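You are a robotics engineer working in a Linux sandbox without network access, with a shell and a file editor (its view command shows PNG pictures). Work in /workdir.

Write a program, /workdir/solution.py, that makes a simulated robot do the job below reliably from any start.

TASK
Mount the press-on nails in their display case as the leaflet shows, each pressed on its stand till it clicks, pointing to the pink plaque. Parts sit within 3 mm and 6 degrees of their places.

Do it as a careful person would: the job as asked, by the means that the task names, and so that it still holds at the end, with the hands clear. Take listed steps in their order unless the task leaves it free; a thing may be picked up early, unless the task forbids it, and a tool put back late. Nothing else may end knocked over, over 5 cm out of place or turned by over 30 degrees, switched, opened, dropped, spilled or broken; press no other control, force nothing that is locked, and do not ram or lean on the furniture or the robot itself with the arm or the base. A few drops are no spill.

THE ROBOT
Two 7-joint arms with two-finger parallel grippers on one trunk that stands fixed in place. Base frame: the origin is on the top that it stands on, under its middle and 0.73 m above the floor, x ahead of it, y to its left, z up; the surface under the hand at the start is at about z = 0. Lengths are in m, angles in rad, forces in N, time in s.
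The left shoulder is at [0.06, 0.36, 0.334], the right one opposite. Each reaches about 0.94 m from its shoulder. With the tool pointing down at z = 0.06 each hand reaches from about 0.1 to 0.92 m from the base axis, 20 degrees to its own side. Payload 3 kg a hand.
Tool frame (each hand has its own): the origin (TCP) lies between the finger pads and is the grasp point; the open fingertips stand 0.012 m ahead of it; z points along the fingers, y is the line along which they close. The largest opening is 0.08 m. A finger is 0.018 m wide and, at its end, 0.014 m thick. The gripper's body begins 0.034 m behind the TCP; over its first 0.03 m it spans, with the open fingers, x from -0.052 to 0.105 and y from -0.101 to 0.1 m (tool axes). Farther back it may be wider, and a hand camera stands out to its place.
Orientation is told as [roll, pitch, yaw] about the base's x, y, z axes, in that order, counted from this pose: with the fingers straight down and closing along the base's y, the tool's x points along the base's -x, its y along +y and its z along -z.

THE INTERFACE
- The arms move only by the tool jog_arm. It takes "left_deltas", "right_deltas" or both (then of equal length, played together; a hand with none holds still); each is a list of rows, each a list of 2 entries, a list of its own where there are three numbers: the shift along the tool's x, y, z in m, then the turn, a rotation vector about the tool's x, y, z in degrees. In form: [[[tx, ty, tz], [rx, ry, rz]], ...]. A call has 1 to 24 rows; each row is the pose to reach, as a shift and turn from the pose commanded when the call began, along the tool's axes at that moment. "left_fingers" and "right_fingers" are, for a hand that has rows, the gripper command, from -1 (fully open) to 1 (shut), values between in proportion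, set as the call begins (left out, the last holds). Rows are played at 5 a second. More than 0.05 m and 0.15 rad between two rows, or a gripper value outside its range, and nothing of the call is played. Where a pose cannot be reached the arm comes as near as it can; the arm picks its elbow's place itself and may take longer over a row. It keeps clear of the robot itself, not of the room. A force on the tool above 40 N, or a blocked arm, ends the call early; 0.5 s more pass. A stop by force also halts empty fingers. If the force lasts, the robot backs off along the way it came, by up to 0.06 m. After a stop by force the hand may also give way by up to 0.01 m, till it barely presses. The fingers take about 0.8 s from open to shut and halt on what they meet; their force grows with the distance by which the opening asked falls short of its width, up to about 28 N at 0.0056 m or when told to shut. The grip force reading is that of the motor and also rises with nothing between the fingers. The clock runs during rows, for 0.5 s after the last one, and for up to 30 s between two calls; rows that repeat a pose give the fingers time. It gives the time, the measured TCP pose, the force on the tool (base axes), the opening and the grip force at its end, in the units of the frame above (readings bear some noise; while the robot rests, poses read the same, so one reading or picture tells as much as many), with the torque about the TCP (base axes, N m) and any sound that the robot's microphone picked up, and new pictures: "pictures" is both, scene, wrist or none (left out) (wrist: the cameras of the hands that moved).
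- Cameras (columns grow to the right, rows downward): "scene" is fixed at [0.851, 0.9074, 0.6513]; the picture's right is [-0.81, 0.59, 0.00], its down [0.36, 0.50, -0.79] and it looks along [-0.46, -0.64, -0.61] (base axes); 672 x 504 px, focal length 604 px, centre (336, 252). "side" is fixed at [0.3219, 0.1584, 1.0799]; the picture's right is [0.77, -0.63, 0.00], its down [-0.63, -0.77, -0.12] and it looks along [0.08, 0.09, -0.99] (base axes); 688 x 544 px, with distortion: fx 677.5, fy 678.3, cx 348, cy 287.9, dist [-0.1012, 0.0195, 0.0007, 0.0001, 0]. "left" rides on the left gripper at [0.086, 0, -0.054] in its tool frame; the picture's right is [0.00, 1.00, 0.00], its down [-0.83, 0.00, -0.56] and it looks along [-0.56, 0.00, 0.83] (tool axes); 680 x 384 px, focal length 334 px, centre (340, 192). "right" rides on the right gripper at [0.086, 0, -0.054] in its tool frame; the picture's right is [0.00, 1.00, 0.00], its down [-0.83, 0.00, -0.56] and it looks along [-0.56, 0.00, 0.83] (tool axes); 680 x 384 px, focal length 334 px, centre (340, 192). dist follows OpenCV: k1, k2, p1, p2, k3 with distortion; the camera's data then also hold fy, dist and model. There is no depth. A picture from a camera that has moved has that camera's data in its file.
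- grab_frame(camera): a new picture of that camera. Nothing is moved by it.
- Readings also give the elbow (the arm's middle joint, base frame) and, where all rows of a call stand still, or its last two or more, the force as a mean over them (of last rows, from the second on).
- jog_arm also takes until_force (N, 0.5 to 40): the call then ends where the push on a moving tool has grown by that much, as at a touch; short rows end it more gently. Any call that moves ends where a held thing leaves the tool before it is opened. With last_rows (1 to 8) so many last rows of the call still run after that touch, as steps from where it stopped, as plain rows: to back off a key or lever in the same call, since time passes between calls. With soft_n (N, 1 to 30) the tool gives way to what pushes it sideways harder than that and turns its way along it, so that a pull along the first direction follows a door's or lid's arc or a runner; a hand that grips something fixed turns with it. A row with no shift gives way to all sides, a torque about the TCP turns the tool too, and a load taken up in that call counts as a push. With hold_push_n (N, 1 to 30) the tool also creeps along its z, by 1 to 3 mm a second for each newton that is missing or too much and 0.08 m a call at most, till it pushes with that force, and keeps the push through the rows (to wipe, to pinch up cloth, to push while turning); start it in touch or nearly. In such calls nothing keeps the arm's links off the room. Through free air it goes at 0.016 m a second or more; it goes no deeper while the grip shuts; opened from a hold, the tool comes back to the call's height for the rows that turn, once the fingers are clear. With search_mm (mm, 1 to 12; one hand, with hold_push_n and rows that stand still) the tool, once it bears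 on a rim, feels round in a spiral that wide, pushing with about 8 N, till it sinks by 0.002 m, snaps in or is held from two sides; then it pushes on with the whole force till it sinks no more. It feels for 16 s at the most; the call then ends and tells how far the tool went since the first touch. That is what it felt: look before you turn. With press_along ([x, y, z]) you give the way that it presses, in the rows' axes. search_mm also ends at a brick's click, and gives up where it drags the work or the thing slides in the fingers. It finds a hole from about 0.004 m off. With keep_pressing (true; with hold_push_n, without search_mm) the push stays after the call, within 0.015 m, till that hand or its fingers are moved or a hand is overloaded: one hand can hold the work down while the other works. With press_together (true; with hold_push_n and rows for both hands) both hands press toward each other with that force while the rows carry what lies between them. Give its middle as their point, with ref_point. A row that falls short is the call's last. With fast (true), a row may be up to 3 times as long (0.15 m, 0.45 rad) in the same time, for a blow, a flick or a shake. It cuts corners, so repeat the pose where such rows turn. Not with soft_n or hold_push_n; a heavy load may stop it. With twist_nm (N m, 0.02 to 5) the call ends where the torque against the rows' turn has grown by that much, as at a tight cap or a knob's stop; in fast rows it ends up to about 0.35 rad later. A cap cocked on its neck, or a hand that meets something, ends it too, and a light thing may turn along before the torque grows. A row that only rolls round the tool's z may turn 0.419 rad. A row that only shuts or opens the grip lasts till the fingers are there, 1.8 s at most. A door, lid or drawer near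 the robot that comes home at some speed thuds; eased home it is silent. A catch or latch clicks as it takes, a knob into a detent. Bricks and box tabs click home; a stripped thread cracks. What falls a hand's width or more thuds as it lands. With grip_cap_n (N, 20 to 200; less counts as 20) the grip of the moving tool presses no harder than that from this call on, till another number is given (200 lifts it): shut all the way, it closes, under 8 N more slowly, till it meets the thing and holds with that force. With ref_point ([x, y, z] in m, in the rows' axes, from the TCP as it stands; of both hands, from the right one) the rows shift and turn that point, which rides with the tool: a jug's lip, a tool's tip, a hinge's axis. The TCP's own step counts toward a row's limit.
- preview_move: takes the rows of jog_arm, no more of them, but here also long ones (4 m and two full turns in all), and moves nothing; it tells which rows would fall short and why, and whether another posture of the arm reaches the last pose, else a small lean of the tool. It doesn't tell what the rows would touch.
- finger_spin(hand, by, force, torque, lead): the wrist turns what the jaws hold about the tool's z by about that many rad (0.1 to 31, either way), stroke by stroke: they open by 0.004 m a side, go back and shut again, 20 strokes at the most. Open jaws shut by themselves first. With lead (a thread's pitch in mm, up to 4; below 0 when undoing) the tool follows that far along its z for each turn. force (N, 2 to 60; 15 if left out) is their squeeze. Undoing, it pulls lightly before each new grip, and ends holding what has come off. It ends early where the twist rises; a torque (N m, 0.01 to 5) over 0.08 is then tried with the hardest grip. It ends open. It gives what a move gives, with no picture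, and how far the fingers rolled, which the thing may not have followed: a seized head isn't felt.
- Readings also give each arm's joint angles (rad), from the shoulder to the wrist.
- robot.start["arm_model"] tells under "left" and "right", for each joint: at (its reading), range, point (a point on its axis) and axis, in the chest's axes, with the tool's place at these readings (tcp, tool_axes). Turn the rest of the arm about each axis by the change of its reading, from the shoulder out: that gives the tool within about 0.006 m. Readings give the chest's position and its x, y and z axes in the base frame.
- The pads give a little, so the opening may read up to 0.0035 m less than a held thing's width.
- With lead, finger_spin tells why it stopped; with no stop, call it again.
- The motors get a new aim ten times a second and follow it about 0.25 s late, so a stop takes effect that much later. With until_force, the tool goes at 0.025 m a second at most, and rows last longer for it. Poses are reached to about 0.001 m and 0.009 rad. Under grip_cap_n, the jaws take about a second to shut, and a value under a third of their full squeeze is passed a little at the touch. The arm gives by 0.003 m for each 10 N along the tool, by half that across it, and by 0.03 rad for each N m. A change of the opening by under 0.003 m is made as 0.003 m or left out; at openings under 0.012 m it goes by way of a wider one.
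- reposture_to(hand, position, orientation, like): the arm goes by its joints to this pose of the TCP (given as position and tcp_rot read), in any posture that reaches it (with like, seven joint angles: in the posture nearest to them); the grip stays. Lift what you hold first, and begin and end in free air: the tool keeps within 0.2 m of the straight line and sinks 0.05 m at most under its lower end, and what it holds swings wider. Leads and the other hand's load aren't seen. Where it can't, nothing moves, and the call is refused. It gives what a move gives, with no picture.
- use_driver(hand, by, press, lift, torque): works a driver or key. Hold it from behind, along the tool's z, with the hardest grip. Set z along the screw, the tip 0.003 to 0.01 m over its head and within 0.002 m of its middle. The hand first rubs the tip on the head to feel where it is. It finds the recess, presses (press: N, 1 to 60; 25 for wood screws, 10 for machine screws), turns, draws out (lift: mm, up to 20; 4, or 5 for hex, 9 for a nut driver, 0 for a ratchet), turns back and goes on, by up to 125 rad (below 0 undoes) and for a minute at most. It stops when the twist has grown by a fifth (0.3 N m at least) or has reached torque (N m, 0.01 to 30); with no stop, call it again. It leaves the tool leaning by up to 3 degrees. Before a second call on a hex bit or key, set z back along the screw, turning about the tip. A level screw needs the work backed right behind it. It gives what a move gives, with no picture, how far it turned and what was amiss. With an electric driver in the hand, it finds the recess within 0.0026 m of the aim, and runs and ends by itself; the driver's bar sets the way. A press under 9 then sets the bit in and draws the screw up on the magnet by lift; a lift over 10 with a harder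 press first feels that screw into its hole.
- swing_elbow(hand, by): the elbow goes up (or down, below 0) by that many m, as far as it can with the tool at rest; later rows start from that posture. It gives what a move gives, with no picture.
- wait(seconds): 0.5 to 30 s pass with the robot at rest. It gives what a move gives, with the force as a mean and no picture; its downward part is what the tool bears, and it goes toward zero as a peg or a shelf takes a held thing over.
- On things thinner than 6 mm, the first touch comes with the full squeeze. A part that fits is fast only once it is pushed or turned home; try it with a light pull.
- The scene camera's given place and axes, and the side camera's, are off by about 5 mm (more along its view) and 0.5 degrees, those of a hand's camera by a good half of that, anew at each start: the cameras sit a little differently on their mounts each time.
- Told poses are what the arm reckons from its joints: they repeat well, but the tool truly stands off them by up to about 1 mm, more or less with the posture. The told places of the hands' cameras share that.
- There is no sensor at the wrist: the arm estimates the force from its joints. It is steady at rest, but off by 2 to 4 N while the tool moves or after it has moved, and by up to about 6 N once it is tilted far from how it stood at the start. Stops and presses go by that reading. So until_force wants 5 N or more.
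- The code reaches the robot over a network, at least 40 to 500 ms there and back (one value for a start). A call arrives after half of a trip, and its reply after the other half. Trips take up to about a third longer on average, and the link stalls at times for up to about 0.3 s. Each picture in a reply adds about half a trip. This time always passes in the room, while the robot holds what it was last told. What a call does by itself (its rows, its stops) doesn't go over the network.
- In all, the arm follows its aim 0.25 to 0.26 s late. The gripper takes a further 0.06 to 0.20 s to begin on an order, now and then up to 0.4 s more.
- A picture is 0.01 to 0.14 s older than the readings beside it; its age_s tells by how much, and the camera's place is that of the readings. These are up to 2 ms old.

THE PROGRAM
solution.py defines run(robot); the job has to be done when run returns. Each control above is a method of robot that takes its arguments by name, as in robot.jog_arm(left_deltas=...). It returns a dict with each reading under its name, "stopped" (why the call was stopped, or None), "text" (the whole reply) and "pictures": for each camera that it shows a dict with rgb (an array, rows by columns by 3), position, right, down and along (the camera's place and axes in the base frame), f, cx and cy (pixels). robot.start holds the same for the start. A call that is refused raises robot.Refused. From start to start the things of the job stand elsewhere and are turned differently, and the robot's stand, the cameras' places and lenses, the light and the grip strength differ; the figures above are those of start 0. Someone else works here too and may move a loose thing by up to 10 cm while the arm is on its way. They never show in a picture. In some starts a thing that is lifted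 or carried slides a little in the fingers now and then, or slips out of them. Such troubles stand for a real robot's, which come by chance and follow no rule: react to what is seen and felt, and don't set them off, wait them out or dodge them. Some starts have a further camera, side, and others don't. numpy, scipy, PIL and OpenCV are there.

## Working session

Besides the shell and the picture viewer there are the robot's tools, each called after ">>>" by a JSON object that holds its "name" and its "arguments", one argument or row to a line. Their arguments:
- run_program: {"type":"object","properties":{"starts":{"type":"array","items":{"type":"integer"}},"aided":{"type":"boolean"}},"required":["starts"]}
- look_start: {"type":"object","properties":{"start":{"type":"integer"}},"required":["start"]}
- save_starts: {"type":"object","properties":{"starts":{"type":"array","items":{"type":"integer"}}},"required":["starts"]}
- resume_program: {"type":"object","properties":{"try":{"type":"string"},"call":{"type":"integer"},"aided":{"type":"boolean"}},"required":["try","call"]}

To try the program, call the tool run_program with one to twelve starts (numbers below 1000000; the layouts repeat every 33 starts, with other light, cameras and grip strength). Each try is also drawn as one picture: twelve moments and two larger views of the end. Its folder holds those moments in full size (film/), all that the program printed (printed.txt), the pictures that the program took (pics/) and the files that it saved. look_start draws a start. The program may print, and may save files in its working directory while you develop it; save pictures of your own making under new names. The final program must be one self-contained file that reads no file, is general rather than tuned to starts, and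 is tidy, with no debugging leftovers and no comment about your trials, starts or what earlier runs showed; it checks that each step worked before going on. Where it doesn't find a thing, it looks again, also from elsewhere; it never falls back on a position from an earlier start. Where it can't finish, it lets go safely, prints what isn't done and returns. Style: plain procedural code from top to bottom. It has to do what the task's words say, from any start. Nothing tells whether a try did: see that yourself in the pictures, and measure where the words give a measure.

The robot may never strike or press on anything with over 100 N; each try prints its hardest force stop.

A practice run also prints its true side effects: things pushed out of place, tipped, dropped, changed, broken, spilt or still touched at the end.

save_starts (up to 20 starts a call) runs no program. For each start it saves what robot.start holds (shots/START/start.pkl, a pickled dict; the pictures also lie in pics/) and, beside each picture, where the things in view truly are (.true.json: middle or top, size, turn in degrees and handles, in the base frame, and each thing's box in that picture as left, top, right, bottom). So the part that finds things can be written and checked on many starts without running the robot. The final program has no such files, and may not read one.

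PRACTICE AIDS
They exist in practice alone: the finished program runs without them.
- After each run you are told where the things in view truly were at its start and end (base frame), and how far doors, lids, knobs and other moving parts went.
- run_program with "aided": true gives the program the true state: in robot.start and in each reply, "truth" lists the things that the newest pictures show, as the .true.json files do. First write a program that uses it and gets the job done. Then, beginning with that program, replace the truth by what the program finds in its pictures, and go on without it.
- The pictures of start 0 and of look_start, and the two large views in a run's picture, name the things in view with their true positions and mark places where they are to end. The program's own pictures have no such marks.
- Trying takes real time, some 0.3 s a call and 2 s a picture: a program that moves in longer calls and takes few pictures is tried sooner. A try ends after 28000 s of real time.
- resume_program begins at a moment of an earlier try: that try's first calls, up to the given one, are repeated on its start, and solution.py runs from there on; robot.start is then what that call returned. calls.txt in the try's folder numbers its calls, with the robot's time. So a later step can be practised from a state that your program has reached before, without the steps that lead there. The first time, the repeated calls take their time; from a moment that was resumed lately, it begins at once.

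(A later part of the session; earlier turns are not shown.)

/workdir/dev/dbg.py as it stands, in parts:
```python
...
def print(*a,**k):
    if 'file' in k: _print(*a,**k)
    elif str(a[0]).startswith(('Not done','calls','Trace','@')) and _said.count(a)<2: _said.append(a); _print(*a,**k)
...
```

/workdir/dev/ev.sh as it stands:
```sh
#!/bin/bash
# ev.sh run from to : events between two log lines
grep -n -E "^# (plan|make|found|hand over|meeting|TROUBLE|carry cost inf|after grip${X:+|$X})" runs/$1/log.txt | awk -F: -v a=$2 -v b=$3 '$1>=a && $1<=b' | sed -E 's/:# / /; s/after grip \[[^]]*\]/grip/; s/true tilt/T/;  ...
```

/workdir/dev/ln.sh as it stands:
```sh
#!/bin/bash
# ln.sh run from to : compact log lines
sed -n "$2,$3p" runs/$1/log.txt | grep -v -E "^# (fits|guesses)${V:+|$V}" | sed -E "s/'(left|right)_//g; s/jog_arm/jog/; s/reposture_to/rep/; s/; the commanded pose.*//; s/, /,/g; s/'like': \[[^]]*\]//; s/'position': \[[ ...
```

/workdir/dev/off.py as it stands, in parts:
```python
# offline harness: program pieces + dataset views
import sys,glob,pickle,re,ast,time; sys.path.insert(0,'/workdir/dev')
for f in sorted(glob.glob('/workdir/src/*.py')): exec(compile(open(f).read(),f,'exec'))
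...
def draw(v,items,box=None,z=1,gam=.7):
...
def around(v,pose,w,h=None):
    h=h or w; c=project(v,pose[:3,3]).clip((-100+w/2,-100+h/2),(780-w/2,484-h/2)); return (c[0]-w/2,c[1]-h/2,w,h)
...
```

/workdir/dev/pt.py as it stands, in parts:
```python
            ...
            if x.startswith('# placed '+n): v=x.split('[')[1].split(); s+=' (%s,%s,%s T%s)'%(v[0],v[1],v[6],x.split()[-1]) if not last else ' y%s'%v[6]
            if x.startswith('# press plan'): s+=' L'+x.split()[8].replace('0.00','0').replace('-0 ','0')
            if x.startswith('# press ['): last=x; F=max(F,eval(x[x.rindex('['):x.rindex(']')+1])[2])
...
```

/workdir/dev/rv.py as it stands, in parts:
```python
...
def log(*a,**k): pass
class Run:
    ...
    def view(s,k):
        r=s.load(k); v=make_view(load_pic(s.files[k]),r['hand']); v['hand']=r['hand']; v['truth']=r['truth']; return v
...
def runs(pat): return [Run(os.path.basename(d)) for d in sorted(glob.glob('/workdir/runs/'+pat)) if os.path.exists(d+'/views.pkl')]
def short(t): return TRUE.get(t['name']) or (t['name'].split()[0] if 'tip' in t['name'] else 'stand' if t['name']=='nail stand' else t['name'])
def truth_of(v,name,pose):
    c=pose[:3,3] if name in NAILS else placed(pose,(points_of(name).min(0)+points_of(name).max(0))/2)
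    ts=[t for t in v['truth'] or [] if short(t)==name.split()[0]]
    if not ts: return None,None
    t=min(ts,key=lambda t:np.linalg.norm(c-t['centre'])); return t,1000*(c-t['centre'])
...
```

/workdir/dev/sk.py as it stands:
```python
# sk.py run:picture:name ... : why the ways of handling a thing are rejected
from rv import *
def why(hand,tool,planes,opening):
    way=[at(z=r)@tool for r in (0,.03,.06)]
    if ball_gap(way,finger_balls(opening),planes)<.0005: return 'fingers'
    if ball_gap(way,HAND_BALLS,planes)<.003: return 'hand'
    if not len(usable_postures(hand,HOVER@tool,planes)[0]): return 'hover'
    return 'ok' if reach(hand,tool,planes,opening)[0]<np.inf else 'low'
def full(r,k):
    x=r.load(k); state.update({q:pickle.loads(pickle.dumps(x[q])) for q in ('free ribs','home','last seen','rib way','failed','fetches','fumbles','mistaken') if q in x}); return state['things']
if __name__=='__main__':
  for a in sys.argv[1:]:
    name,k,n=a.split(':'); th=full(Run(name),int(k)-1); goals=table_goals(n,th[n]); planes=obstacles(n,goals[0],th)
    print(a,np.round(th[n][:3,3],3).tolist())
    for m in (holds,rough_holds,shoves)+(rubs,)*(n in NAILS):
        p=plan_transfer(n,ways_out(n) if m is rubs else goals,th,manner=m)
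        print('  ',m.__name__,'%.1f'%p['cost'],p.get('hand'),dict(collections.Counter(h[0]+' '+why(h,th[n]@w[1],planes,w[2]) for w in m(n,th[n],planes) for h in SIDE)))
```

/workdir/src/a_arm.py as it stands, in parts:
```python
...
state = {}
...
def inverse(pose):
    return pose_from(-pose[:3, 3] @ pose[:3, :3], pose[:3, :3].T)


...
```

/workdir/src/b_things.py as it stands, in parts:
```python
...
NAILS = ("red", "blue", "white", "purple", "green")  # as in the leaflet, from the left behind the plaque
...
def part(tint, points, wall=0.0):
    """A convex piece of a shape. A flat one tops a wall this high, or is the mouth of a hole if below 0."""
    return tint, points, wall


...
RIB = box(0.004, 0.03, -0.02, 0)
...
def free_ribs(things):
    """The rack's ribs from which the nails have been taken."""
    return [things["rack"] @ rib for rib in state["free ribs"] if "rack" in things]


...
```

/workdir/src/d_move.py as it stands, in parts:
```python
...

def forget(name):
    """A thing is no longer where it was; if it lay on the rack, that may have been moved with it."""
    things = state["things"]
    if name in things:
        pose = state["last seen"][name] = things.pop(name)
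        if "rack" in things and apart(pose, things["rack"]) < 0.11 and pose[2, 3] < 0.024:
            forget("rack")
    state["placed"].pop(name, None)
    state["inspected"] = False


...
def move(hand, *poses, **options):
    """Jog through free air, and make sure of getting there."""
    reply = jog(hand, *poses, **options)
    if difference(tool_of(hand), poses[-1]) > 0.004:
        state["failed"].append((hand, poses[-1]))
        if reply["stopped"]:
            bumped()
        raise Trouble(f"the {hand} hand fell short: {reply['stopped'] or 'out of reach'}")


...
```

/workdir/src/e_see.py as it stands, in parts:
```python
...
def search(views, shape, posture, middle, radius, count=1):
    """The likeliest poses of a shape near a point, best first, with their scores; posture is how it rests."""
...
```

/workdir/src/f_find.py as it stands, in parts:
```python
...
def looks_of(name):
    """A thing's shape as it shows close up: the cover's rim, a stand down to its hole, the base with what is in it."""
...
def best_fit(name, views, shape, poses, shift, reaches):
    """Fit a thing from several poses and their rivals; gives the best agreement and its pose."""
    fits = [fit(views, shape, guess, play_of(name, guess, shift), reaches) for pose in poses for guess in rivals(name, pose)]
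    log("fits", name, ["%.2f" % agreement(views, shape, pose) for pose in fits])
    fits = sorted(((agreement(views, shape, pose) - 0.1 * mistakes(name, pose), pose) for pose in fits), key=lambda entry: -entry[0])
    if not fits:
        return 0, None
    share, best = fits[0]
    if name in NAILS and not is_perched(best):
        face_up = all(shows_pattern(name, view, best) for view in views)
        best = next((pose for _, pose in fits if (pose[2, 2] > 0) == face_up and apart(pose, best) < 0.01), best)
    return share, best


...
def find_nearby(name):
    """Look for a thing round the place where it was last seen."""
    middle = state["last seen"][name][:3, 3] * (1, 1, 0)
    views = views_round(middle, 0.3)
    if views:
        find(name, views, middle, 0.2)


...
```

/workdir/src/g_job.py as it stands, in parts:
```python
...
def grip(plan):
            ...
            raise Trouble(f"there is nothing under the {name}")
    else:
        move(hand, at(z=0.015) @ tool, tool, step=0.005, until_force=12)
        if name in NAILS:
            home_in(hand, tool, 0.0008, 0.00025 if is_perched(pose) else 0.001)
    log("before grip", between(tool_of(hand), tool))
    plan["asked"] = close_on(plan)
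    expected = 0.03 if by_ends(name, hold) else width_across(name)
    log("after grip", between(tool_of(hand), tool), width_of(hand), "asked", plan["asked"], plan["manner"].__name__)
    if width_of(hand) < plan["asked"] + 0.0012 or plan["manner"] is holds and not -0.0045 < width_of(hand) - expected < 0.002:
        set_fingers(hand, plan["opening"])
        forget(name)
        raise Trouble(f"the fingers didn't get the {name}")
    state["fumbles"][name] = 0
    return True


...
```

```bash
cd /workdir && python3 - <<'E'
import sys; sys.path.insert(0,'/workdir/dev'); from ed import *
sub(F,'''            forget(name)
            find_nearby(name)''','''            state["last seen"][name] = things.pop(name)
            find_nearby(name)''')
E
cat > dev/fe.py <<'E'
# fe.py pattern : every attempt on a fallen thing on a raised surface or by rough means, and how it went
from rv import *
for r in runs(sys.argv[1]):
    idx=[i for i,l in enumerate(r.log) if l.startswith('# plan ') or l.startswith('# press plan')]+[len(r.log)]
    for i,j in zip(idx,idx[1:]):
        m=re.match(r'# plan (shoves |rubs )?(stand \d|\w+) (\w+) cost (\S+) lean (\S+)',r.log[i])
        if not m or m[2] in('rack','base','cover'): continue
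        seg=r.log[i:j]; pics=[int(x.split()[2]) for x in seg if ' picture ' in x]
        if not pics: continue
        rec=r.recs[pics[0]-1]; p=rec['things'].get(m[2])
        if p is None: continue
        t,_=truth_of(rec,m[2],p); g=next((x for x in seg if 'after grip' in x),''); kind=(m[1] or '').strip() or (g.split()[-1] if g else '?')
        raised=t and (.008<t['centre'][2]<.027 if m[2] in NAILS else .012<t['centre'][2] and t.get('tilt',0)>20)
        if kind in('holds','?') and not raised: continue
        tr=next((x for x in seg if 'TROUBLE' in x),''); tr=re.sub(r'# TROUBLE (\w+ nail|stand in hole \d) (the )?','',tr)[:34]
        if kind=='?' and not tr: continue
        z=''
        if 'fell short' in tr: c=seg[next(k for k,x in enumerate(seg) if 'TROUBLE' in x)-1]; z=re.search(r'-> \S+ \[\S+ \S+ (\S+)\]',c)[1]
        t2=next((u for u in (truth_of(r.recs[k-1],m[2],p)[0] for k in pics[:1:-1]) if u),None)
        print(r.d[-3:],i+1,'p%d'%pics[0],kind[:5],m[2][:6],m[3][0],m[5],'z%.0f T%s'%(1000*t['centre'][2],t.get('tilt')) if t else '','-> %.0fmm z%.0f'%(1000*np.linalg.norm(np.subtract(t['centre'],t2['centre'])[:2]),1000*t2['centre'][2]) if t and t2 else '',tr,z)
E
cd dev; python3 fe.py '048*' | head -90
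```

```text
460 132 p20 holds stand  l -0.42 z27 T90 -> 114mm z23  
460 805 p100 rubs white l -0.00 z3 T180 -> 68mm z3  
460 1090 p134 shove purple r 0.30 z14 T151 -> 4mm z14 can't find the rack 
460 1145 p145 ? purple l 0.60 z14 T152 -> 0mm z14 left hand fell short: stopped in r 0.0402
460 1183 p151 ? purple r 0.60 z14 T155 -> 0mm z14 right hand fell short: stopped in  0.0398
460 1218 p157 ? purple r 0.60 z14 T156  right hand fell short: out of reac 0.0246
460 1237 p159 ? purple l 0.60 z13 T175 -> 0mm z13 left hand fell short: stopped in r 0.0399
460 1277 p165 ? purple r 0.60 z13 T180 -> 0mm z13 right hand fell short: stopped in  0.0393
460 1313 p171 ? purple r 0.60 z13 T180  right hand fell short: out of reac 0.0247
460 1331 p173 ? purple l 0.60 z13 T180 -> 1mm z13 left hand fell short: stopped in r 0.0406
460 1411 p185 shove green r 0.30 z13 T180 -> 24mm z8  
462 540 p82 holds stand  l -0.42 z29 T79 -> 42mm z37  
463 908 p110 rubs purple l -0.00 z3 T180 -> 70mm z3  
463 1147 p144 holds green r -0.00 z13 T180 -> 220mm z3  
464 230 p35 holds stand  l -0.00 z28 T83 -> 86mm z37  
464 1240 p191 rubs green r 0.45 z3 T180 -> 0mm z3  
464 1279 p198 rough green r 0.60 z3 T180 -> 287mm z3  
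465 271 p37 holds stand  l -0.42 z27 T84 -> 51mm z37  
465 452 p59 shove red l -0.00 z13 T180 -> 61mm z3  
465 1103 p140 rough white l -0.00 z3 T180 -> 405mm z3  
465 1592 p200 holds green l 0.15 z13 T1 -> 494mm z59  
467 229 p32 holds stand  r -0.00 z29 T80 -> 58mm z37  
467 636 p75 shove red r 0.30 z13 T180 -> 33mm z13  
467 679 p82 ? red l -0.30 z13 T180 -> 0mm z13 left hand fell short: stopped in r 0.0462
467 712 p88 shove red r 0.30 z13 T180 -> 38mm z3  
467 754 p95 rubs red l -0.00 z3 T180 -> 66mm z3  
467 1023 p129 rough blue r 0.30 z13 T180 -> 0mm z13 fingers didn't get the blue 
467 1069 p137 rough blue r -0.00 z13 T180 -> 276mm z3  
467 1423 p183 shove white r -0.00 z13 T180 -> 66mm z13  
467 1465 p190 ? white r -0.00 z13 T180 -> 0mm z13 right hand fell short: stopped in  0.0445
467 1501 p196 ? white r -0.15 z13 T180 -> 0mm z13 right hand fell short: stopped in  0.0456
467 1537 p202 ? white r -0.00 z13 T180 -> 0mm z13 right hand fell short: stopped in  0.0444
467 1572 p208 ? white r -0.30 z13 T180 -> 0mm z13 right hand fell short: stopped in  0.0464
467 1608 p214 ? white r -0.15 z13 T180 -> 0mm z13 right hand fell short: stopped in  0.0455
467 1665 p222 ? purple r -0.00 z13 T180 -> 0mm z13 purple isn't where it was 
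467 1744 p239 ? purple r 0.15 z13 T180 -> 0mm z13 right hand fell short: stopped in  0.0455
467 1833 p254 ? purple r -0.15 z13 T180 -> 0mm z13 right hand fell short: stopped in  0.0453
467 1866 p260 ? purple r 0.15 z13 T180 -> 0mm z13 right hand fell short: stopped in  0.0457
467 1917 p268 ? purple r -0.15 z13 T180 -> 0mm z13 right hand fell short: stopped in  0.0456
467 1951 p274 shove purple r 0.30 z13 T180 -> 14mm z14 can't find the rack 
467 2011 p285 ? purple l 0.60 z14 T162 -> 0mm z14 left hand fell short: stopped in r 0.0443
467 2044 p291 ? green r 0.15 z13 T180 -> 0mm z13 green isn't where it was 
467 2097 p302 ? green r 0.60 z13 T180 -> 0mm z13 green is out of reach 
467 2139 p309 shove green r -0.00 z13 T180 -> 29mm z13  
467 2181 p316 ? green r -0.00 z13 T180 -> 0mm z13 right hand fell short: stopped in  0.0443
467 2218 p322 shove green r -0.00 z13 T180 -> 13mm z13  
467 2270 p330 ? green r -0.00 z13 T180 -> 0mm z13 green isn't where it was 
467 2311 p338 shove green r -0.00 z13 T180 -> 23mm z13  
467 2353 p345 ? green r 0.15 z13 T180  right hand fell short: out of reac 0.1098
467 2365 p346 ? green r -0.15 z13 T180  right hand fell short: out of reac 0.1077
467 2376 p347 ? green r 0.15 z13 T180  right hand fell short: out of reac 0.1082
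467 2386 p348 ? green r 0.60 z13 T180 -> 1mm z13 right hand fell short: stopped in  0.0397
470 182 p33 ? stand  r -0.42 z27 T83 -> 0mm z27 stand 4 isn't where it was 
470 202 p37 ? stand  r -0.42 z27 T83 -> 0mm z27 stand 4 isn't where it was 
470 222 p41 ? stand  r -0.42 z27 T83 -> 0mm z27 stand 4 isn't where it was 
470 242 p45 holds stand  r -0.00 z27 T83 -> 145mm z23  
470 635 p97 holds stand  l -0.42 z27 T84 -> 52mm z37  
470 845 p121 holds blue r -0.00 z13 T180 -> 446mm z3  
471 253 p37 rough stand  l 0.30 z7 T103 -> 101mm z37  
471 988 p131 ? white r -0.00 z13 T180 -> 0mm z13 white isn't where it was 
471 1028 p139 rough white r 0.30 z13 T180 -> 238mm z3 blue isn't in its place 
471 1394 p192 rough white r -0.00 z59 T0 -> 0mm z59 # TROUBLE skipped white 
471 1495 p213 rough purple l 0.60 z30 T18 -> 19mm z13 fingers didn't get the purple 
471 1557 p222 ? purple l -0.00 z13 T180 -> 0mm z13 left hand fell short: stopped in r 0.0442
471 1596 p228 rough purple r -0.00 z13 T180 -> 277mm z3  
471 1778 p249 ? green r 0.30 z13 T180 -> 0mm z13 green isn't where it was 
```

```bash
cd /workdir/dev && cat > rb.py <<'E'
from sk import *
ims=[]
for a in sys.argv[1:]:
    name,k,n=a.split(':'); r=Run(name); v=r.view(int(k)-1); th=full(r,int(k)-1)
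    items=[([part('white',RIB)],p,(0,0,255)) for p in free_ribs(th)]+[(looks_of(m),th[m]) for m in NAILS+('rack',) if m in th]
    ims.append(draw(v,items,around(v,th[n],300,220),1.5))
ims+=[0*ims[0]]*(-len(ims)%3)
cv2.imwrite('/tmp/v.png',np.vstack([np.hstack(ims[i:i+3]) for i in range(0,len(ims),3)]))
E
python3 rb.py 048_start467:191:white 048_start467:197:white 048_start467:240:purple 048_start460:146:purple 048_start467:317:green 048_start471:223:purple
```

```text
(no output)
```

View /tmp/v.png

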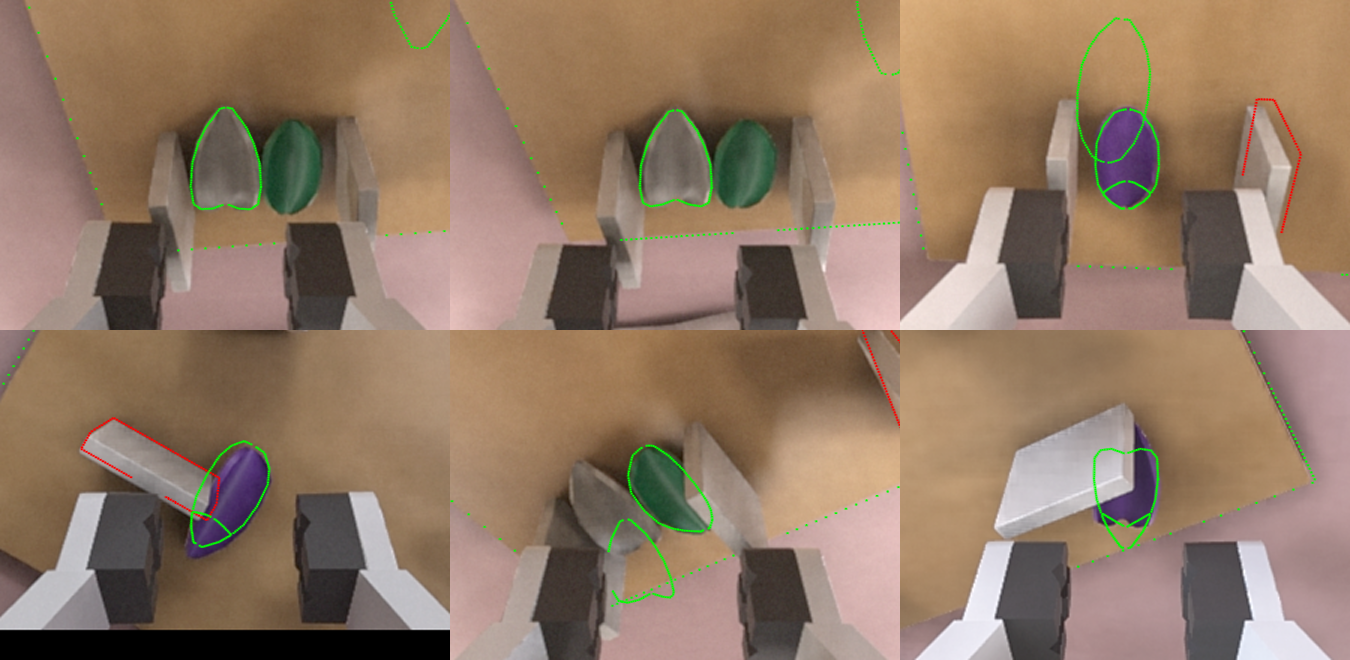

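```bash
cd /workdir/dev && python3 - <<'E'
from rv import *
E=[]
for r in runs('04[578]*'):
    x=next((x for x in r.recs if all(n in x['things'] for n in NAILS+('rack',))),None)
    if x:
        P=np.array([(inverse(x['things']['rack'])@x['things'][n])[:2,3] for n in NAILS]); P*=np.sign(P[0,1]); E.append(P)
    last={}
    for k,x in enumerate(r.recs):
        for t in x['truth'] or []:
            n=short(t)
            if n in NAILS:
                s=(t['centre'][2],t.get('tilt',0))
                if n in last and abs(last[n][0][0]-.03)<.002 and n not in x['last seen'] and not (x['held'] and x['held']['name']==n) and (s[0]<.02 or s[0]<.033 and s[1]>last[n][0][1]+6):
                    a=next(i for i,l in enumerate(r.log) if ' picture %d '%(last[n][1]+1) in l); b=next(i for i,l in enumerate(r.log) if ' picture %d '%(k+1) in l)
                    print(r.d[-12:],n,'T%s->z%.0f T%s'%(last[n][0][1],1000*s[0],s[1]),a,b,[l[2:26] for l in r.log[:b] if l.startswith('# plan')][-1],[l[10:50] for l in r.log[a:b] if 'TROUBLE' in l])
                last[n]=(s,k)
E=1000*np.array(E); print(len(E),E.mean(0).round(1).tolist(),'max dev',np.abs(E-E.mean(0)).max(0).round(1).tolist())
E
```

```text
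047_start430 white T5->z30 T13 600 609 plan blue left cost 4.6  ['blue nail the left hand fell short: stop']
047_start430 purple T6->z30 T17 600 609 plan blue left cost 4.6  ['blue nail the left hand fell short: stop']
047_start430 green T8->z30 T18 600 609 plan blue left cost 4.6  ['blue nail the left hand fell short: stop']
047_start430 green T21->z13 T180 1417 1432 plan purple left cost 5. ['purple nail the purple slipped out of th']
047_start441 green T3->z30 T52 929 933 plan purple right cost 4 []
047_start441 green T26->z14 T160 964 976 plan drag purple right c []
048_start460 green T1->z30 T18 1224 1241 plan purple left cost 12 ['purple nail the right hand fell short: o']
048_start467 white T6->z30 T14 681 685 plan red left cost 5.4 l []
048_start467 blue T4->z30 T17 685 693 plan red left cost 5.4 l ['red nail the left hand fell short: stopp']
048_start467 purple T4->z30 T17 685 693 plan red left cost 5.4 l ['red nail the left hand fell short: stopp']
048_start467 green T9->z30 T20 685 693 plan red left cost 5.4 l ['red nail the left hand fell short: stopp']
048_start467 purple T17->z30 T24 1261 1275 plan white right cost 1. ["white nail the fingers didn't get the wh"]
048_start467 green T20->z30 T55 1261 1275 plan white right cost 1. ["white nail the fingers didn't get the wh"]
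048_start467 purple T24->z29 T61 1351 1364 plan white right cost 1. ["white nail the fingers didn't get the wh"]
048_start467 green T55->z28 T73 1351 1364 plan white right cost 1. ["white nail the fingers didn't get the wh"]
048_start467 purple T61->z27 T82 1390 1405 plan white right cost 1. ["white nail the fingers didn't get the wh"]
048_start467 green T73->z28 T80 1390 1405 plan white right cost 1. ["white nail the fingers didn't get the wh"]
048_start467 green T80->z13 T180 1427 1440 plan shoves white right  []
048_start471 green T0->z13 T180 1034 1056 plan white right cost 5. []
048_start471 purple T0->z30 T18 1400 1420 plan white right cost 4. ['skipped white']
35 [[-21.6, 38.1], [40.4, -52.2], [-39.6, -48.8], [22.4, 41.8], [0.4, -52.0]] max dev [[2.2, 1.7], [1.2, 2.0], [1.4, 3.2], [2.2, 1.5], [1.2, 2.6]]
```

```bash
cd /workdir && X="press plan|lowered|placed green|placed stand 0|straighten" W=120 dev/ev.sh 048_start460 1411 1925 60; grep -n "snap" runs/048_start460/log.txt | cut -d: -f1 | tr '\n' ' '; W=130 dev/ln.sh 048_start460 1518 1536 | grep "# press"
```

```text
1411 plan shoves green right cost 7.4 lean 0.30
1430 found rack | err 1.9 -0.1 -6.2 yaw -179 tilt 0 T 0
1437 found green | err 1.8 1.0 -5.0 yaw 1 tilt 180 T 157
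1448 placed stand 0 0.64 [0.0 0.3 0.0 -0.0 0.0 0.0] | err 0.9 1.4 -0.3 yaw 0 tilt 0 T 0
1449 plan green right cost 2.1 lean -0.15
1456 make way green 9.7 -> 9.7 None
1457 plan green left cost 9.7 lean 0.30
1474 grip 0.0123 asked 0.0067 holds
1497 lowered (0, 0) [1.2 0.6 -0.9 -0.2 0.1 0.1]
1505 placed green 0.45 [0.2 2.7 0.0 0.0 -0.0 -1.2] | err -3.8 1.8 -4.4 yaw -0 tilt 0 T 180
1506 press plan green left cost 4.2 lean -0.00 yaw -120
1539 TROUBLE green nail the green nail didn't click
1549 found green | err 0.5 1.0 -1.5 yaw -174 tilt 0 T 158
1560 placed stand 0 0.49 [-0.4 -0.2 0.0 -0.0 0.0 0.0] | err 1.1 2.1 1.5 yaw 0 tilt 0 T 0
1561 make way green inf -> 10.2 green
1562 plan green left cost 3.5 lean 0.45
1577 straighten green 6.1
1578 plan green right cost 6.1 lean 0.45
1611 placed green 0.33 [1.5 -0.1 0.0 0.0 -0.0 1.0] | err -3.7 1.4 -2.3 yaw -0 tilt 0 T 158
1612 press plan green left cost 4.3 lean -0.00 yaw -120
1646 TROUBLE green nail the green nail didn't click
1655 found green | err 1.1 0.6 -1.9 yaw -172 tilt 0 T 179
1666 placed stand 0 0.46 [-0.3 -0.1 -0.0 0.0 0.0 -0.0] | err 0.6 0.6 -0.1 yaw 0 tilt 0 T 0
1667 make way green inf -> 10.1 green
1668 plan green left cost 3.3 lean 0.45
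1682 straighten green 6.0
1683 plan green right cost 6.0 lean 0.45
1711 placed green 0.45 [1.8 -0.2 0.0 -0.0 0.0 -4.9] | err -2.7 1.4 -2.0 yaw -0 tilt 0 T 179
1712 press plan green left cost 4.3 lean -0.00 yaw -120
1747 TROUBLE green nail the green nail didn't click
1756 found green | err 1.9 0.9 -2.0 yaw -173 tilt 0 T 168
1767 placed stand 0 0.51 [-0.2 0.1 0.0 -0.0 0.0 -0.0] | err 1.4 2.1 0.7 yaw 0 tilt 0 T 0
1768 make way green inf -> 10.1 green
1769 plan green left cost 3.3 lean 0.45
1790 grip 0.0126 asked 0.0067 holds
1808 found green | err -7.2 8.0 -43.0 yaw 168 tilt 180 T 170
1819 placed stand 0 0.00 [0.2 -0.1 -0.0 0.0 -0.0 0.0] | err -9.2 -36.6 -0.5 yaw 0 tilt 0 T 0
1826 placed stand 0 0.00 [0.2 -0.0 0.0 -0.0 -0.0 0.0] | err -9.8 -36.7 0.9 yaw 0 tilt 0 T 0
1827 TROUBLE green nail the stand 0 isn't in its place
1848 found stand 0 | err 0.5 0.7 1.1 yaw 0 tilt 0 T 0
1855 found stand 0 | err 2.9 -0.6 1.0 yaw 0 tilt 0 T 0
1866 plan stand 0 left cost 2.8 lean -0.25
1881 grip 0.0112 asked 0 holds
1901 lowered (0, 0) [-0.0 -0.3 0.2 -0.1 0.4 -0.0]
1909 placed stand 0 0.00 [-0.4 0.1 -0.0 0.0 -0.0 -0.0] | err -9.3 -36.4 1.1 yaw 0 tilt 0 T 0
1918 placed stand 0 0.03 [-0.8 3.1 0.0 -0.0 -0.0 0.0] | err -9.8 -36.8 0.9 yaw 0 tilt 0 T 0
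1919 TROUBLE stand in hole 5 the stand 0 isn't in its place
508 626 963 # press [1.2 0.7 2.5 -0.8 0.1 -0.3] [1.5,0.7,9.0] False
# press [1.4 0.8 2.0 -1.1 0.2 -0.3] [0.9,-0.1,11.5] False
# press [1.2 1.1 1.6 -1.2 0.5 0.1] [0.5,-0.2,16.1] False
# press [1.7 1.2 1.3 -1.5 0.5 0.0] [-0.4,0.8,18.6] False
# press [1.3 0.8 1.0 -1.8 0.6 0.3] [0.5,-0.3,21.8] False
# press [1.6 0.9 0.8 -1.9 0.6 0.0] [1.1,-0.9,22.8] False
# press [1.4 0.8 0.2 -2.3 0.6 -0.1] [0.6,1.8,27.5] False
# press [1.8 0.9 -0.3 -2.6 0.6 -0.1] [0.9,1.8,30.5] False
# press [1.1 1.3 -4.6 -2.4 0.7 0.3] [0.6,-2.5,27.2] False
```

```bash
cd /workdir && sed -n 1449,1505p runs/048_start460/log.txt | grep -E "picture|confirm green|in hand|askew" | sed -E 's/agreement //; s/ mm / /; s/ deg//' | cut -c1-120; cd dev; python3 rb.py 048_start460:192:green 048_start460:193:green 048_start460:194:green 048_start460:195:green 048_start460:196:green 048_start460:197:green
```

```text
800 picture 192 right
# confirm green 0.39 moved [-1.2 -5.3 -0.1 179.9 4.6 -0.0] | err -3.6 0.7 -5.0 yaw -1 tilt 0 true tilt 157
807 picture 193 left
# confirm green 0.47 moved [0.9 -7.5 -0.1 -0.0 -0.0 2.3] | err 3.9 -0.1 -5.0 yaw 1 tilt 0 true tilt 157
809 picture 194 left
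# confirm green 0.17 moved [0.0 -0.1 -0.0 0.0 -0.0 -0.1] | err 4.1 -0.1 -5.0 yaw 1 tilt 0 true tilt 157
820 picture 195 left
# in hand green 0.07 0.03 moved [0.0 0.1 0.3 0.0 -0.0 -0.2] | err -3.7 1.7 -5.9 yaw -1 tilt 0 true tilt 158
# askew? 0.16 tilt 0.47 width change 0.00
822 picture 196 left
# in hand green 0.08 0.04 moved [-0.0 0.0 0.2 0.0 0.0 0.2] | err -3.2 1.7 -5.8 yaw -0 tilt 0 true tilt 158
# askew? 0.16 tilt 0.46 width change 0.00
828 picture 197 left
```

View /tmp/v.png

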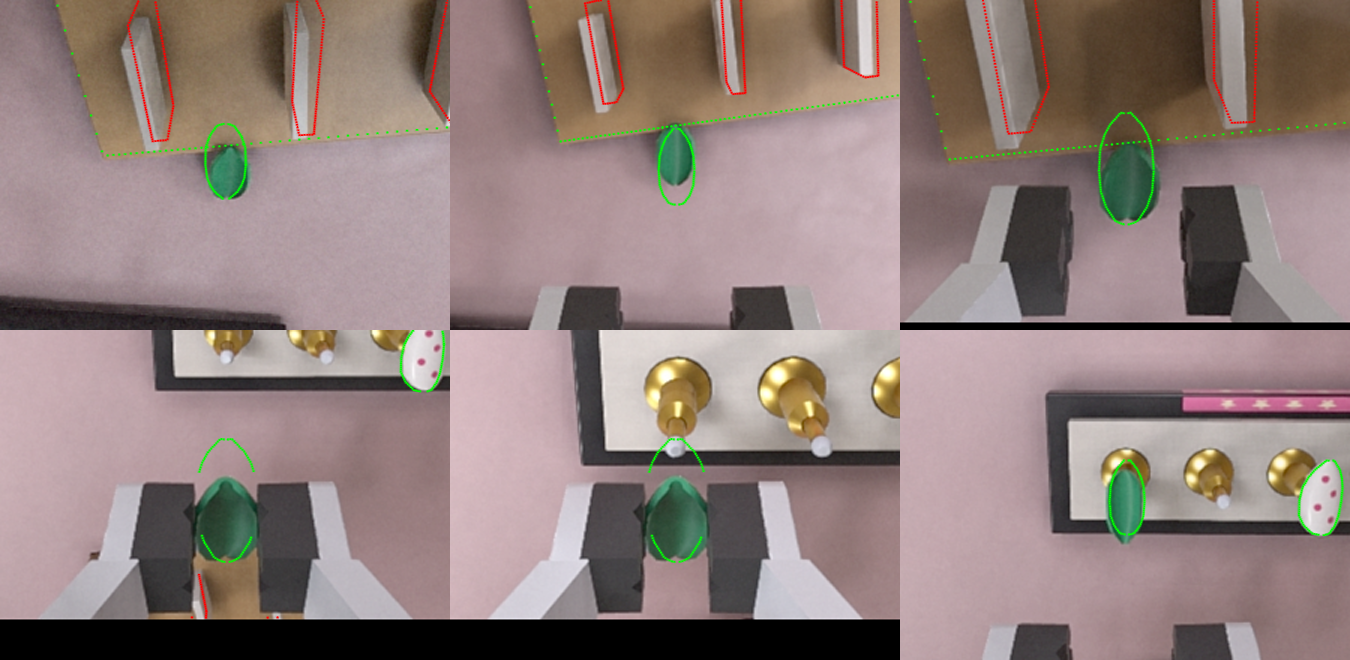

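```bash
cd /workdir/dev && python3 - <<'E'
import glob,re,collections,numpy as np
D=collections.defaultdict(list)
for f in glob.glob('/workdir/runs/04[4-8]*/log.txt'):
    for l in open(f):
        m=re.match(r'# in hand (red|blue|white|purple|green) agreement (\S+) (\S+) .*err (\S+) (\S+) (\S+) yaw (\S+) .*true tilt (\d+)',l)
        if m:
            e=np.hypot(float(m[4]),float(m[5])); good=int(m[8])<15 and e<2.5 and abs(int(m[7]))<20
            if e<50: D[m[1],good].append(max(float(m[2]),float(m[3])))
for k in sorted(D): print(k,len(D[k]),sorted(D[k])[:14])
E
```

```text
('blue', False) 12 [0.29, 0.29, 0.32, 0.39, 0.49, 0.57, 0.6, 0.61, 0.62, 0.62, 0.69, 0.73]
('blue', True) 78 [0.0, 0.29, 0.31, 0.34, 0.37, 0.38, 0.39, 0.4, 0.41, 0.41, 0.41, 0.43, 0.43, 0.44]
('green', False) 14 [0.07, 0.08, 0.14, 0.33, 0.33, 0.34, 0.37, 0.38, 0.5, 0.54, 0.68, 0.7, 0.72, 0.76]
('green', True) 61 [0.29, 0.3, 0.3, 0.33, 0.38, 0.39, 0.39, 0.39, 0.41, 0.42, 0.44, 0.45, 0.45, 0.47]
('purple', False) 7 [0.14, 0.23, 0.24, 0.25, 0.26, 0.29, 0.35]
('purple', True) 57 [0.0, 0.0, 0.0, 0.01, 0.03, 0.09, 0.11, 0.2, 0.23, 0.24, 0.27, 0.28, 0.29, 0.29]
('red', False) 6 [0.36, 0.45, 0.76, 0.79, 0.8, 0.81]
('red', True) 70 [0.0, 0.19, 0.28, 0.33, 0.33, 0.34, 0.35, 0.35, 0.35, 0.35, 0.37, 0.39, 0.4, 0.45]
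('white', False) 8 [0.06, 0.21, 0.22, 0.28, 0.33, 0.38, 0.44, 0.69]
('white', True) 66 [0.0, 0.15, 0.17, 0.17, 0.2, 0.21, 0.22, 0.25, 0.26, 0.27, 0.28, 0.3, 0.31, 0.33]
```

```bash
cd /workdir && X="press plan|lowered|placed (white|blue)|straighten" W=110 dev/ev.sh 048_start471 1150 1420 32;  W=110 dev/ev.sh 048_start471 1760 1850 10; X="press plan|lowered|placed blue|straighten|in hand" W=120 dev/ev.sh 048_start465 780 870 14;  W=130 dev/ln.sh 048_start465 835 856 | grep "# press"
```

```text
1152 hand over [0.0 0.3 -0.0 -0.2 -0.1 -0.2] 0.0276
1177 found white | err -0.2 0.1 0.0 yaw 2 tilt 0 T 1
1185 placed blue 0.74 [-0.1 -0.2 0.0 0.0 -0.0 0.7] | err 0.2 0.8 0.0 yaw -0 tilt 0 T 0
1189 plan white left cost 0.6 lean -0.00
1205 grip 0.0276 asked 0.0256 holds
1221 lowered (0, 0) [0.8 -0.3 1.3 -0.2 0.2 -0.0]
1229 placed white 0.19 [1.5 -0.4 0.0 0.0 -0.0 0.2] | err 0.1 0.1 -1.0 yaw -2 tilt 0 T 0
1239 placed white 0.37 [-0.3 -0.2 0.1 0.0 0.0 7.4] | err 0.2 -0.2 -0.6 yaw -2 tilt 0 T 0
1240 TROUBLE white nail the white isn't in its place
1247 found white | err 132.2 -154.0 -28.8 yaw 2 tilt 0 T 0
1255 placed blue 0.75 [-0.1 -0.2 0.0 0.0 -0.0 0.7] | err 0.3 0.5 0.3 yaw -0 tilt 0 T 0
1259 plan white right cost 2.5 lean 0.30
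1265 TROUBLE white nail the white isn't where it was
1273 found rack | err -0.1 0.6 -5.2 yaw 180 tilt 0 T 0
1280 found white | err 135.0 -157.0 -45.4 yaw 177 tilt 0 T 0
1288 placed blue 0.74 [-0.1 -0.1 0.0 0.0 -0.0 0.6] | err 0.2 0.6 0.4 yaw -0 tilt 0 T 0
1292 plan white left cost 4.1 lean 0.45
1301 plan white right cost 0.6 lean -0.00
1309 plan white right cost 0.7 lean -0.00
1315 make way white inf -> 30.0 None
1316 make way white inf -> 30.0 None
1317 plan white right cost 4.5 lean -0.00
1323 plan white right cost 0.5 lean -0.00
1329 plan white left cost 3.9 lean 0.45
1337 plan white right cost 5.3 lean -0.00
1345 plan white left cost 4.0 lean 0.45
1353 plan white right cost 0.5 lean -0.00
1361 make way white inf -> 30.0 None
1362 plan white right cost 1.3 lean 0.30
1368 make way white inf -> 30.0 None
1369 plan white right cost 5.0 lean -0.00
1380 plan white right cost 0.7 lean -0.00
1778 plan green right cost 1.3 lean 0.30
1786 TROUBLE green nail the green isn't where it was
1795 found rack | err -0.6 0.0 -5.9 yaw -180 tilt 0 T 0
1844 TROUBLE green nail can't find the green
780 plan blue right cost 8.6 lean 0.45
796 grip 0.0132 asked 0.0079 holds
804 in hand blue 0.56 0.63 moved [0.0 -1.1 -1.3 0.1 -0.0 0.1] | err 0.8 0.1 -1.8 yaw -0 tilt 0 T 3
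811 in hand blue 0.66 0.70 moved [0.0 -1.0 -1.3 -0.1 -0.0 0.1] | err 0.7 -0.1 -2.2 yaw -1 tilt 0 T 3
817 lowered (0, 0) [-0.2 -0.8 -0.9 -0.1 0.2 -0.0]
825 placed blue 0.80 [0.8 0.9 -0.0 0.0 -0.0 0.8] | err 0.6 -0.6 -0.6 yaw -0 tilt 0 T 0
826 press plan blue right cost 7.7 lean -0.00 yaw 150
857 TROUBLE blue nail the blue nail didn't click
867 found blue | err 0.8 -0.1 0.1 yaw -1 tilt 180 T 180
# press [0.3 -0.2 -0.7 -0.1 -0.1 -0.3] [-1.5,-0.9,3.4] False
# press [-0.1 -0.3 -1.2 0.3 0.1 -0.2] [-0.1,-1.0,7.1] False
# press [0.7 -0.5 -1.7 0.7 0.1 -0.2] [-0.5,-1.5,10.3] False
# press [0.6 -0.4 -2.0 1.0 0.2 -0.3] [0.2,-0.8,13.5] False
# press [0.3 -0.5 -2.2 1.1 0.3 -0.3] [0.2,-1.2,15.2] False
# press [0.2 -0.7 -2.8 1.4 0.3 -0.2] [-0.5,-1.4,18.7] False
# press [0.2 -0.5 -3.2 1.7 0.3 -0.2] [-0.5,-2.3,21.3] False
# press [0.0 -0.7 -3.6 2.0 0.4 -0.2] [-0.6,-2.9,24.1] False
# press [0.9 -0.3 -4.1 2.6 0.5 -0.1] [-2.3,-3.4,27.9] False
```

```bash
cd /workdir/dev && python3 - <<'E'
import glob,re,collections,numpy as np
S=collections.defaultdict(list); P=collections.defaultdict(list)
for f in sorted(glob.glob('/workdir/runs/04[5-8]*/log.txt')):
    L=open(f).read().split('\n')
    for i,l in enumerate(L):
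        m=re.match(r'# press plan (\w+) (\w+) cost (\S+) lean (\S+) yaw (\S+)',l)
        if m:
            seg=[]
            for x in L[i+1:i+70]:
                if x.startswith(('# plan','# press plan','# TROUBLE')): break
                seg.append(x)
            pr=[k for k,x in enumerate(seg) if x.startswith('# press [')]
            if not pr: continue
            w=float(re.search(r' w (\S+)',seg[pr[0]-1])[1]); ok=seg[pr[-1]].endswith('True')
            Z=[(float(seg[k].split()[4]),float(seg[k].split(']')[1].split(',')[2])) for k in pr if seg[k].endswith('False')]
            z8=np.interp(8,[b for a,b in Z],[a for a,b in Z]) if Z else np.nan
            S[round(w,2),float(m[4])].append((ok,round(z8,1),max([b for a,b in Z],default=0)))
            if not ok: print(f[14:26],l[13:],w,round(z8,1))
        m=re.match(r'# placed (red|blue|white|purple|green) agreement (\S+) \[(\S+) (\S+) .* (\S+) deg.*err (\S+) (\S+) (\S+) yaw (\S+)',l)
        if m:
            there=np.hypot(float(m[6]),float(m[7]))<5 and abs(float(m[8]))<4; P[m[1]=='white',there].append(float(m[2]))
for k in sorted(S): v=S[k]; print(k,len(v),'failed',sum(not a for a,b,c in v),'z at 8N',np.nanpercentile([b for a,b,c in v],[0,50,100]).round(1),'max F ok',max([c for a,b,c in v if a],default=0))
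for k in sorted(P): print('white' if k[0] else 'other','there' if k[1] else 'gone',len(P[k]),sorted(P[k],reverse=not k[1])[:16])
E
```

```text
048_start460 green left cost 4.2 lean -0.00 yaw -120 0.0788 2.6
048_start460 green left cost 4.3 lean -0.00 yaw -120 0.0788 -0.6
048_start460 green left cost 4.3 lean -0.00 yaw -120 0.0788 -0.1
048_start465 blue right cost 7.7 lean -0.00 yaw 150 0.0788 -1.3
(0.0, -0.0) 94 failed 0 z at 8N [-1.1  0.4  1.2] max F ok 23.2
(0.0, 0.25) 1 failed 0 z at 8N [0.5 0.5 0.5] max F ok 12.9
(0.04, -0.0) 3 failed 0 z at 8N [-0.1  0.4  0.8] max F ok 16.4
(0.08, -0.0) 26 failed 4 z at 8N [-1.4 -0.4  2.6] max F ok 19.8
(0.08, 0.25) 3 failed 0 z at 8N [-1.1 -0.1  0.2] max F ok 26.9
other gone 3 [0.45, 0.02, 0.0]
other there 804 [0.33, 0.33, 0.42, 0.43, 0.44, 0.44, 0.44, 0.44, 0.45, 0.45, 0.46, 0.46, 0.47, 0.47, 0.47, 0.47]
white there 258 [0.16, 0.16, 0.18, 0.18, 0.18, 0.19, 0.19, 0.19, 0.2, 0.2, 0.2, 0.2, 0.2, 0.2, 0.2, 0.2]
```

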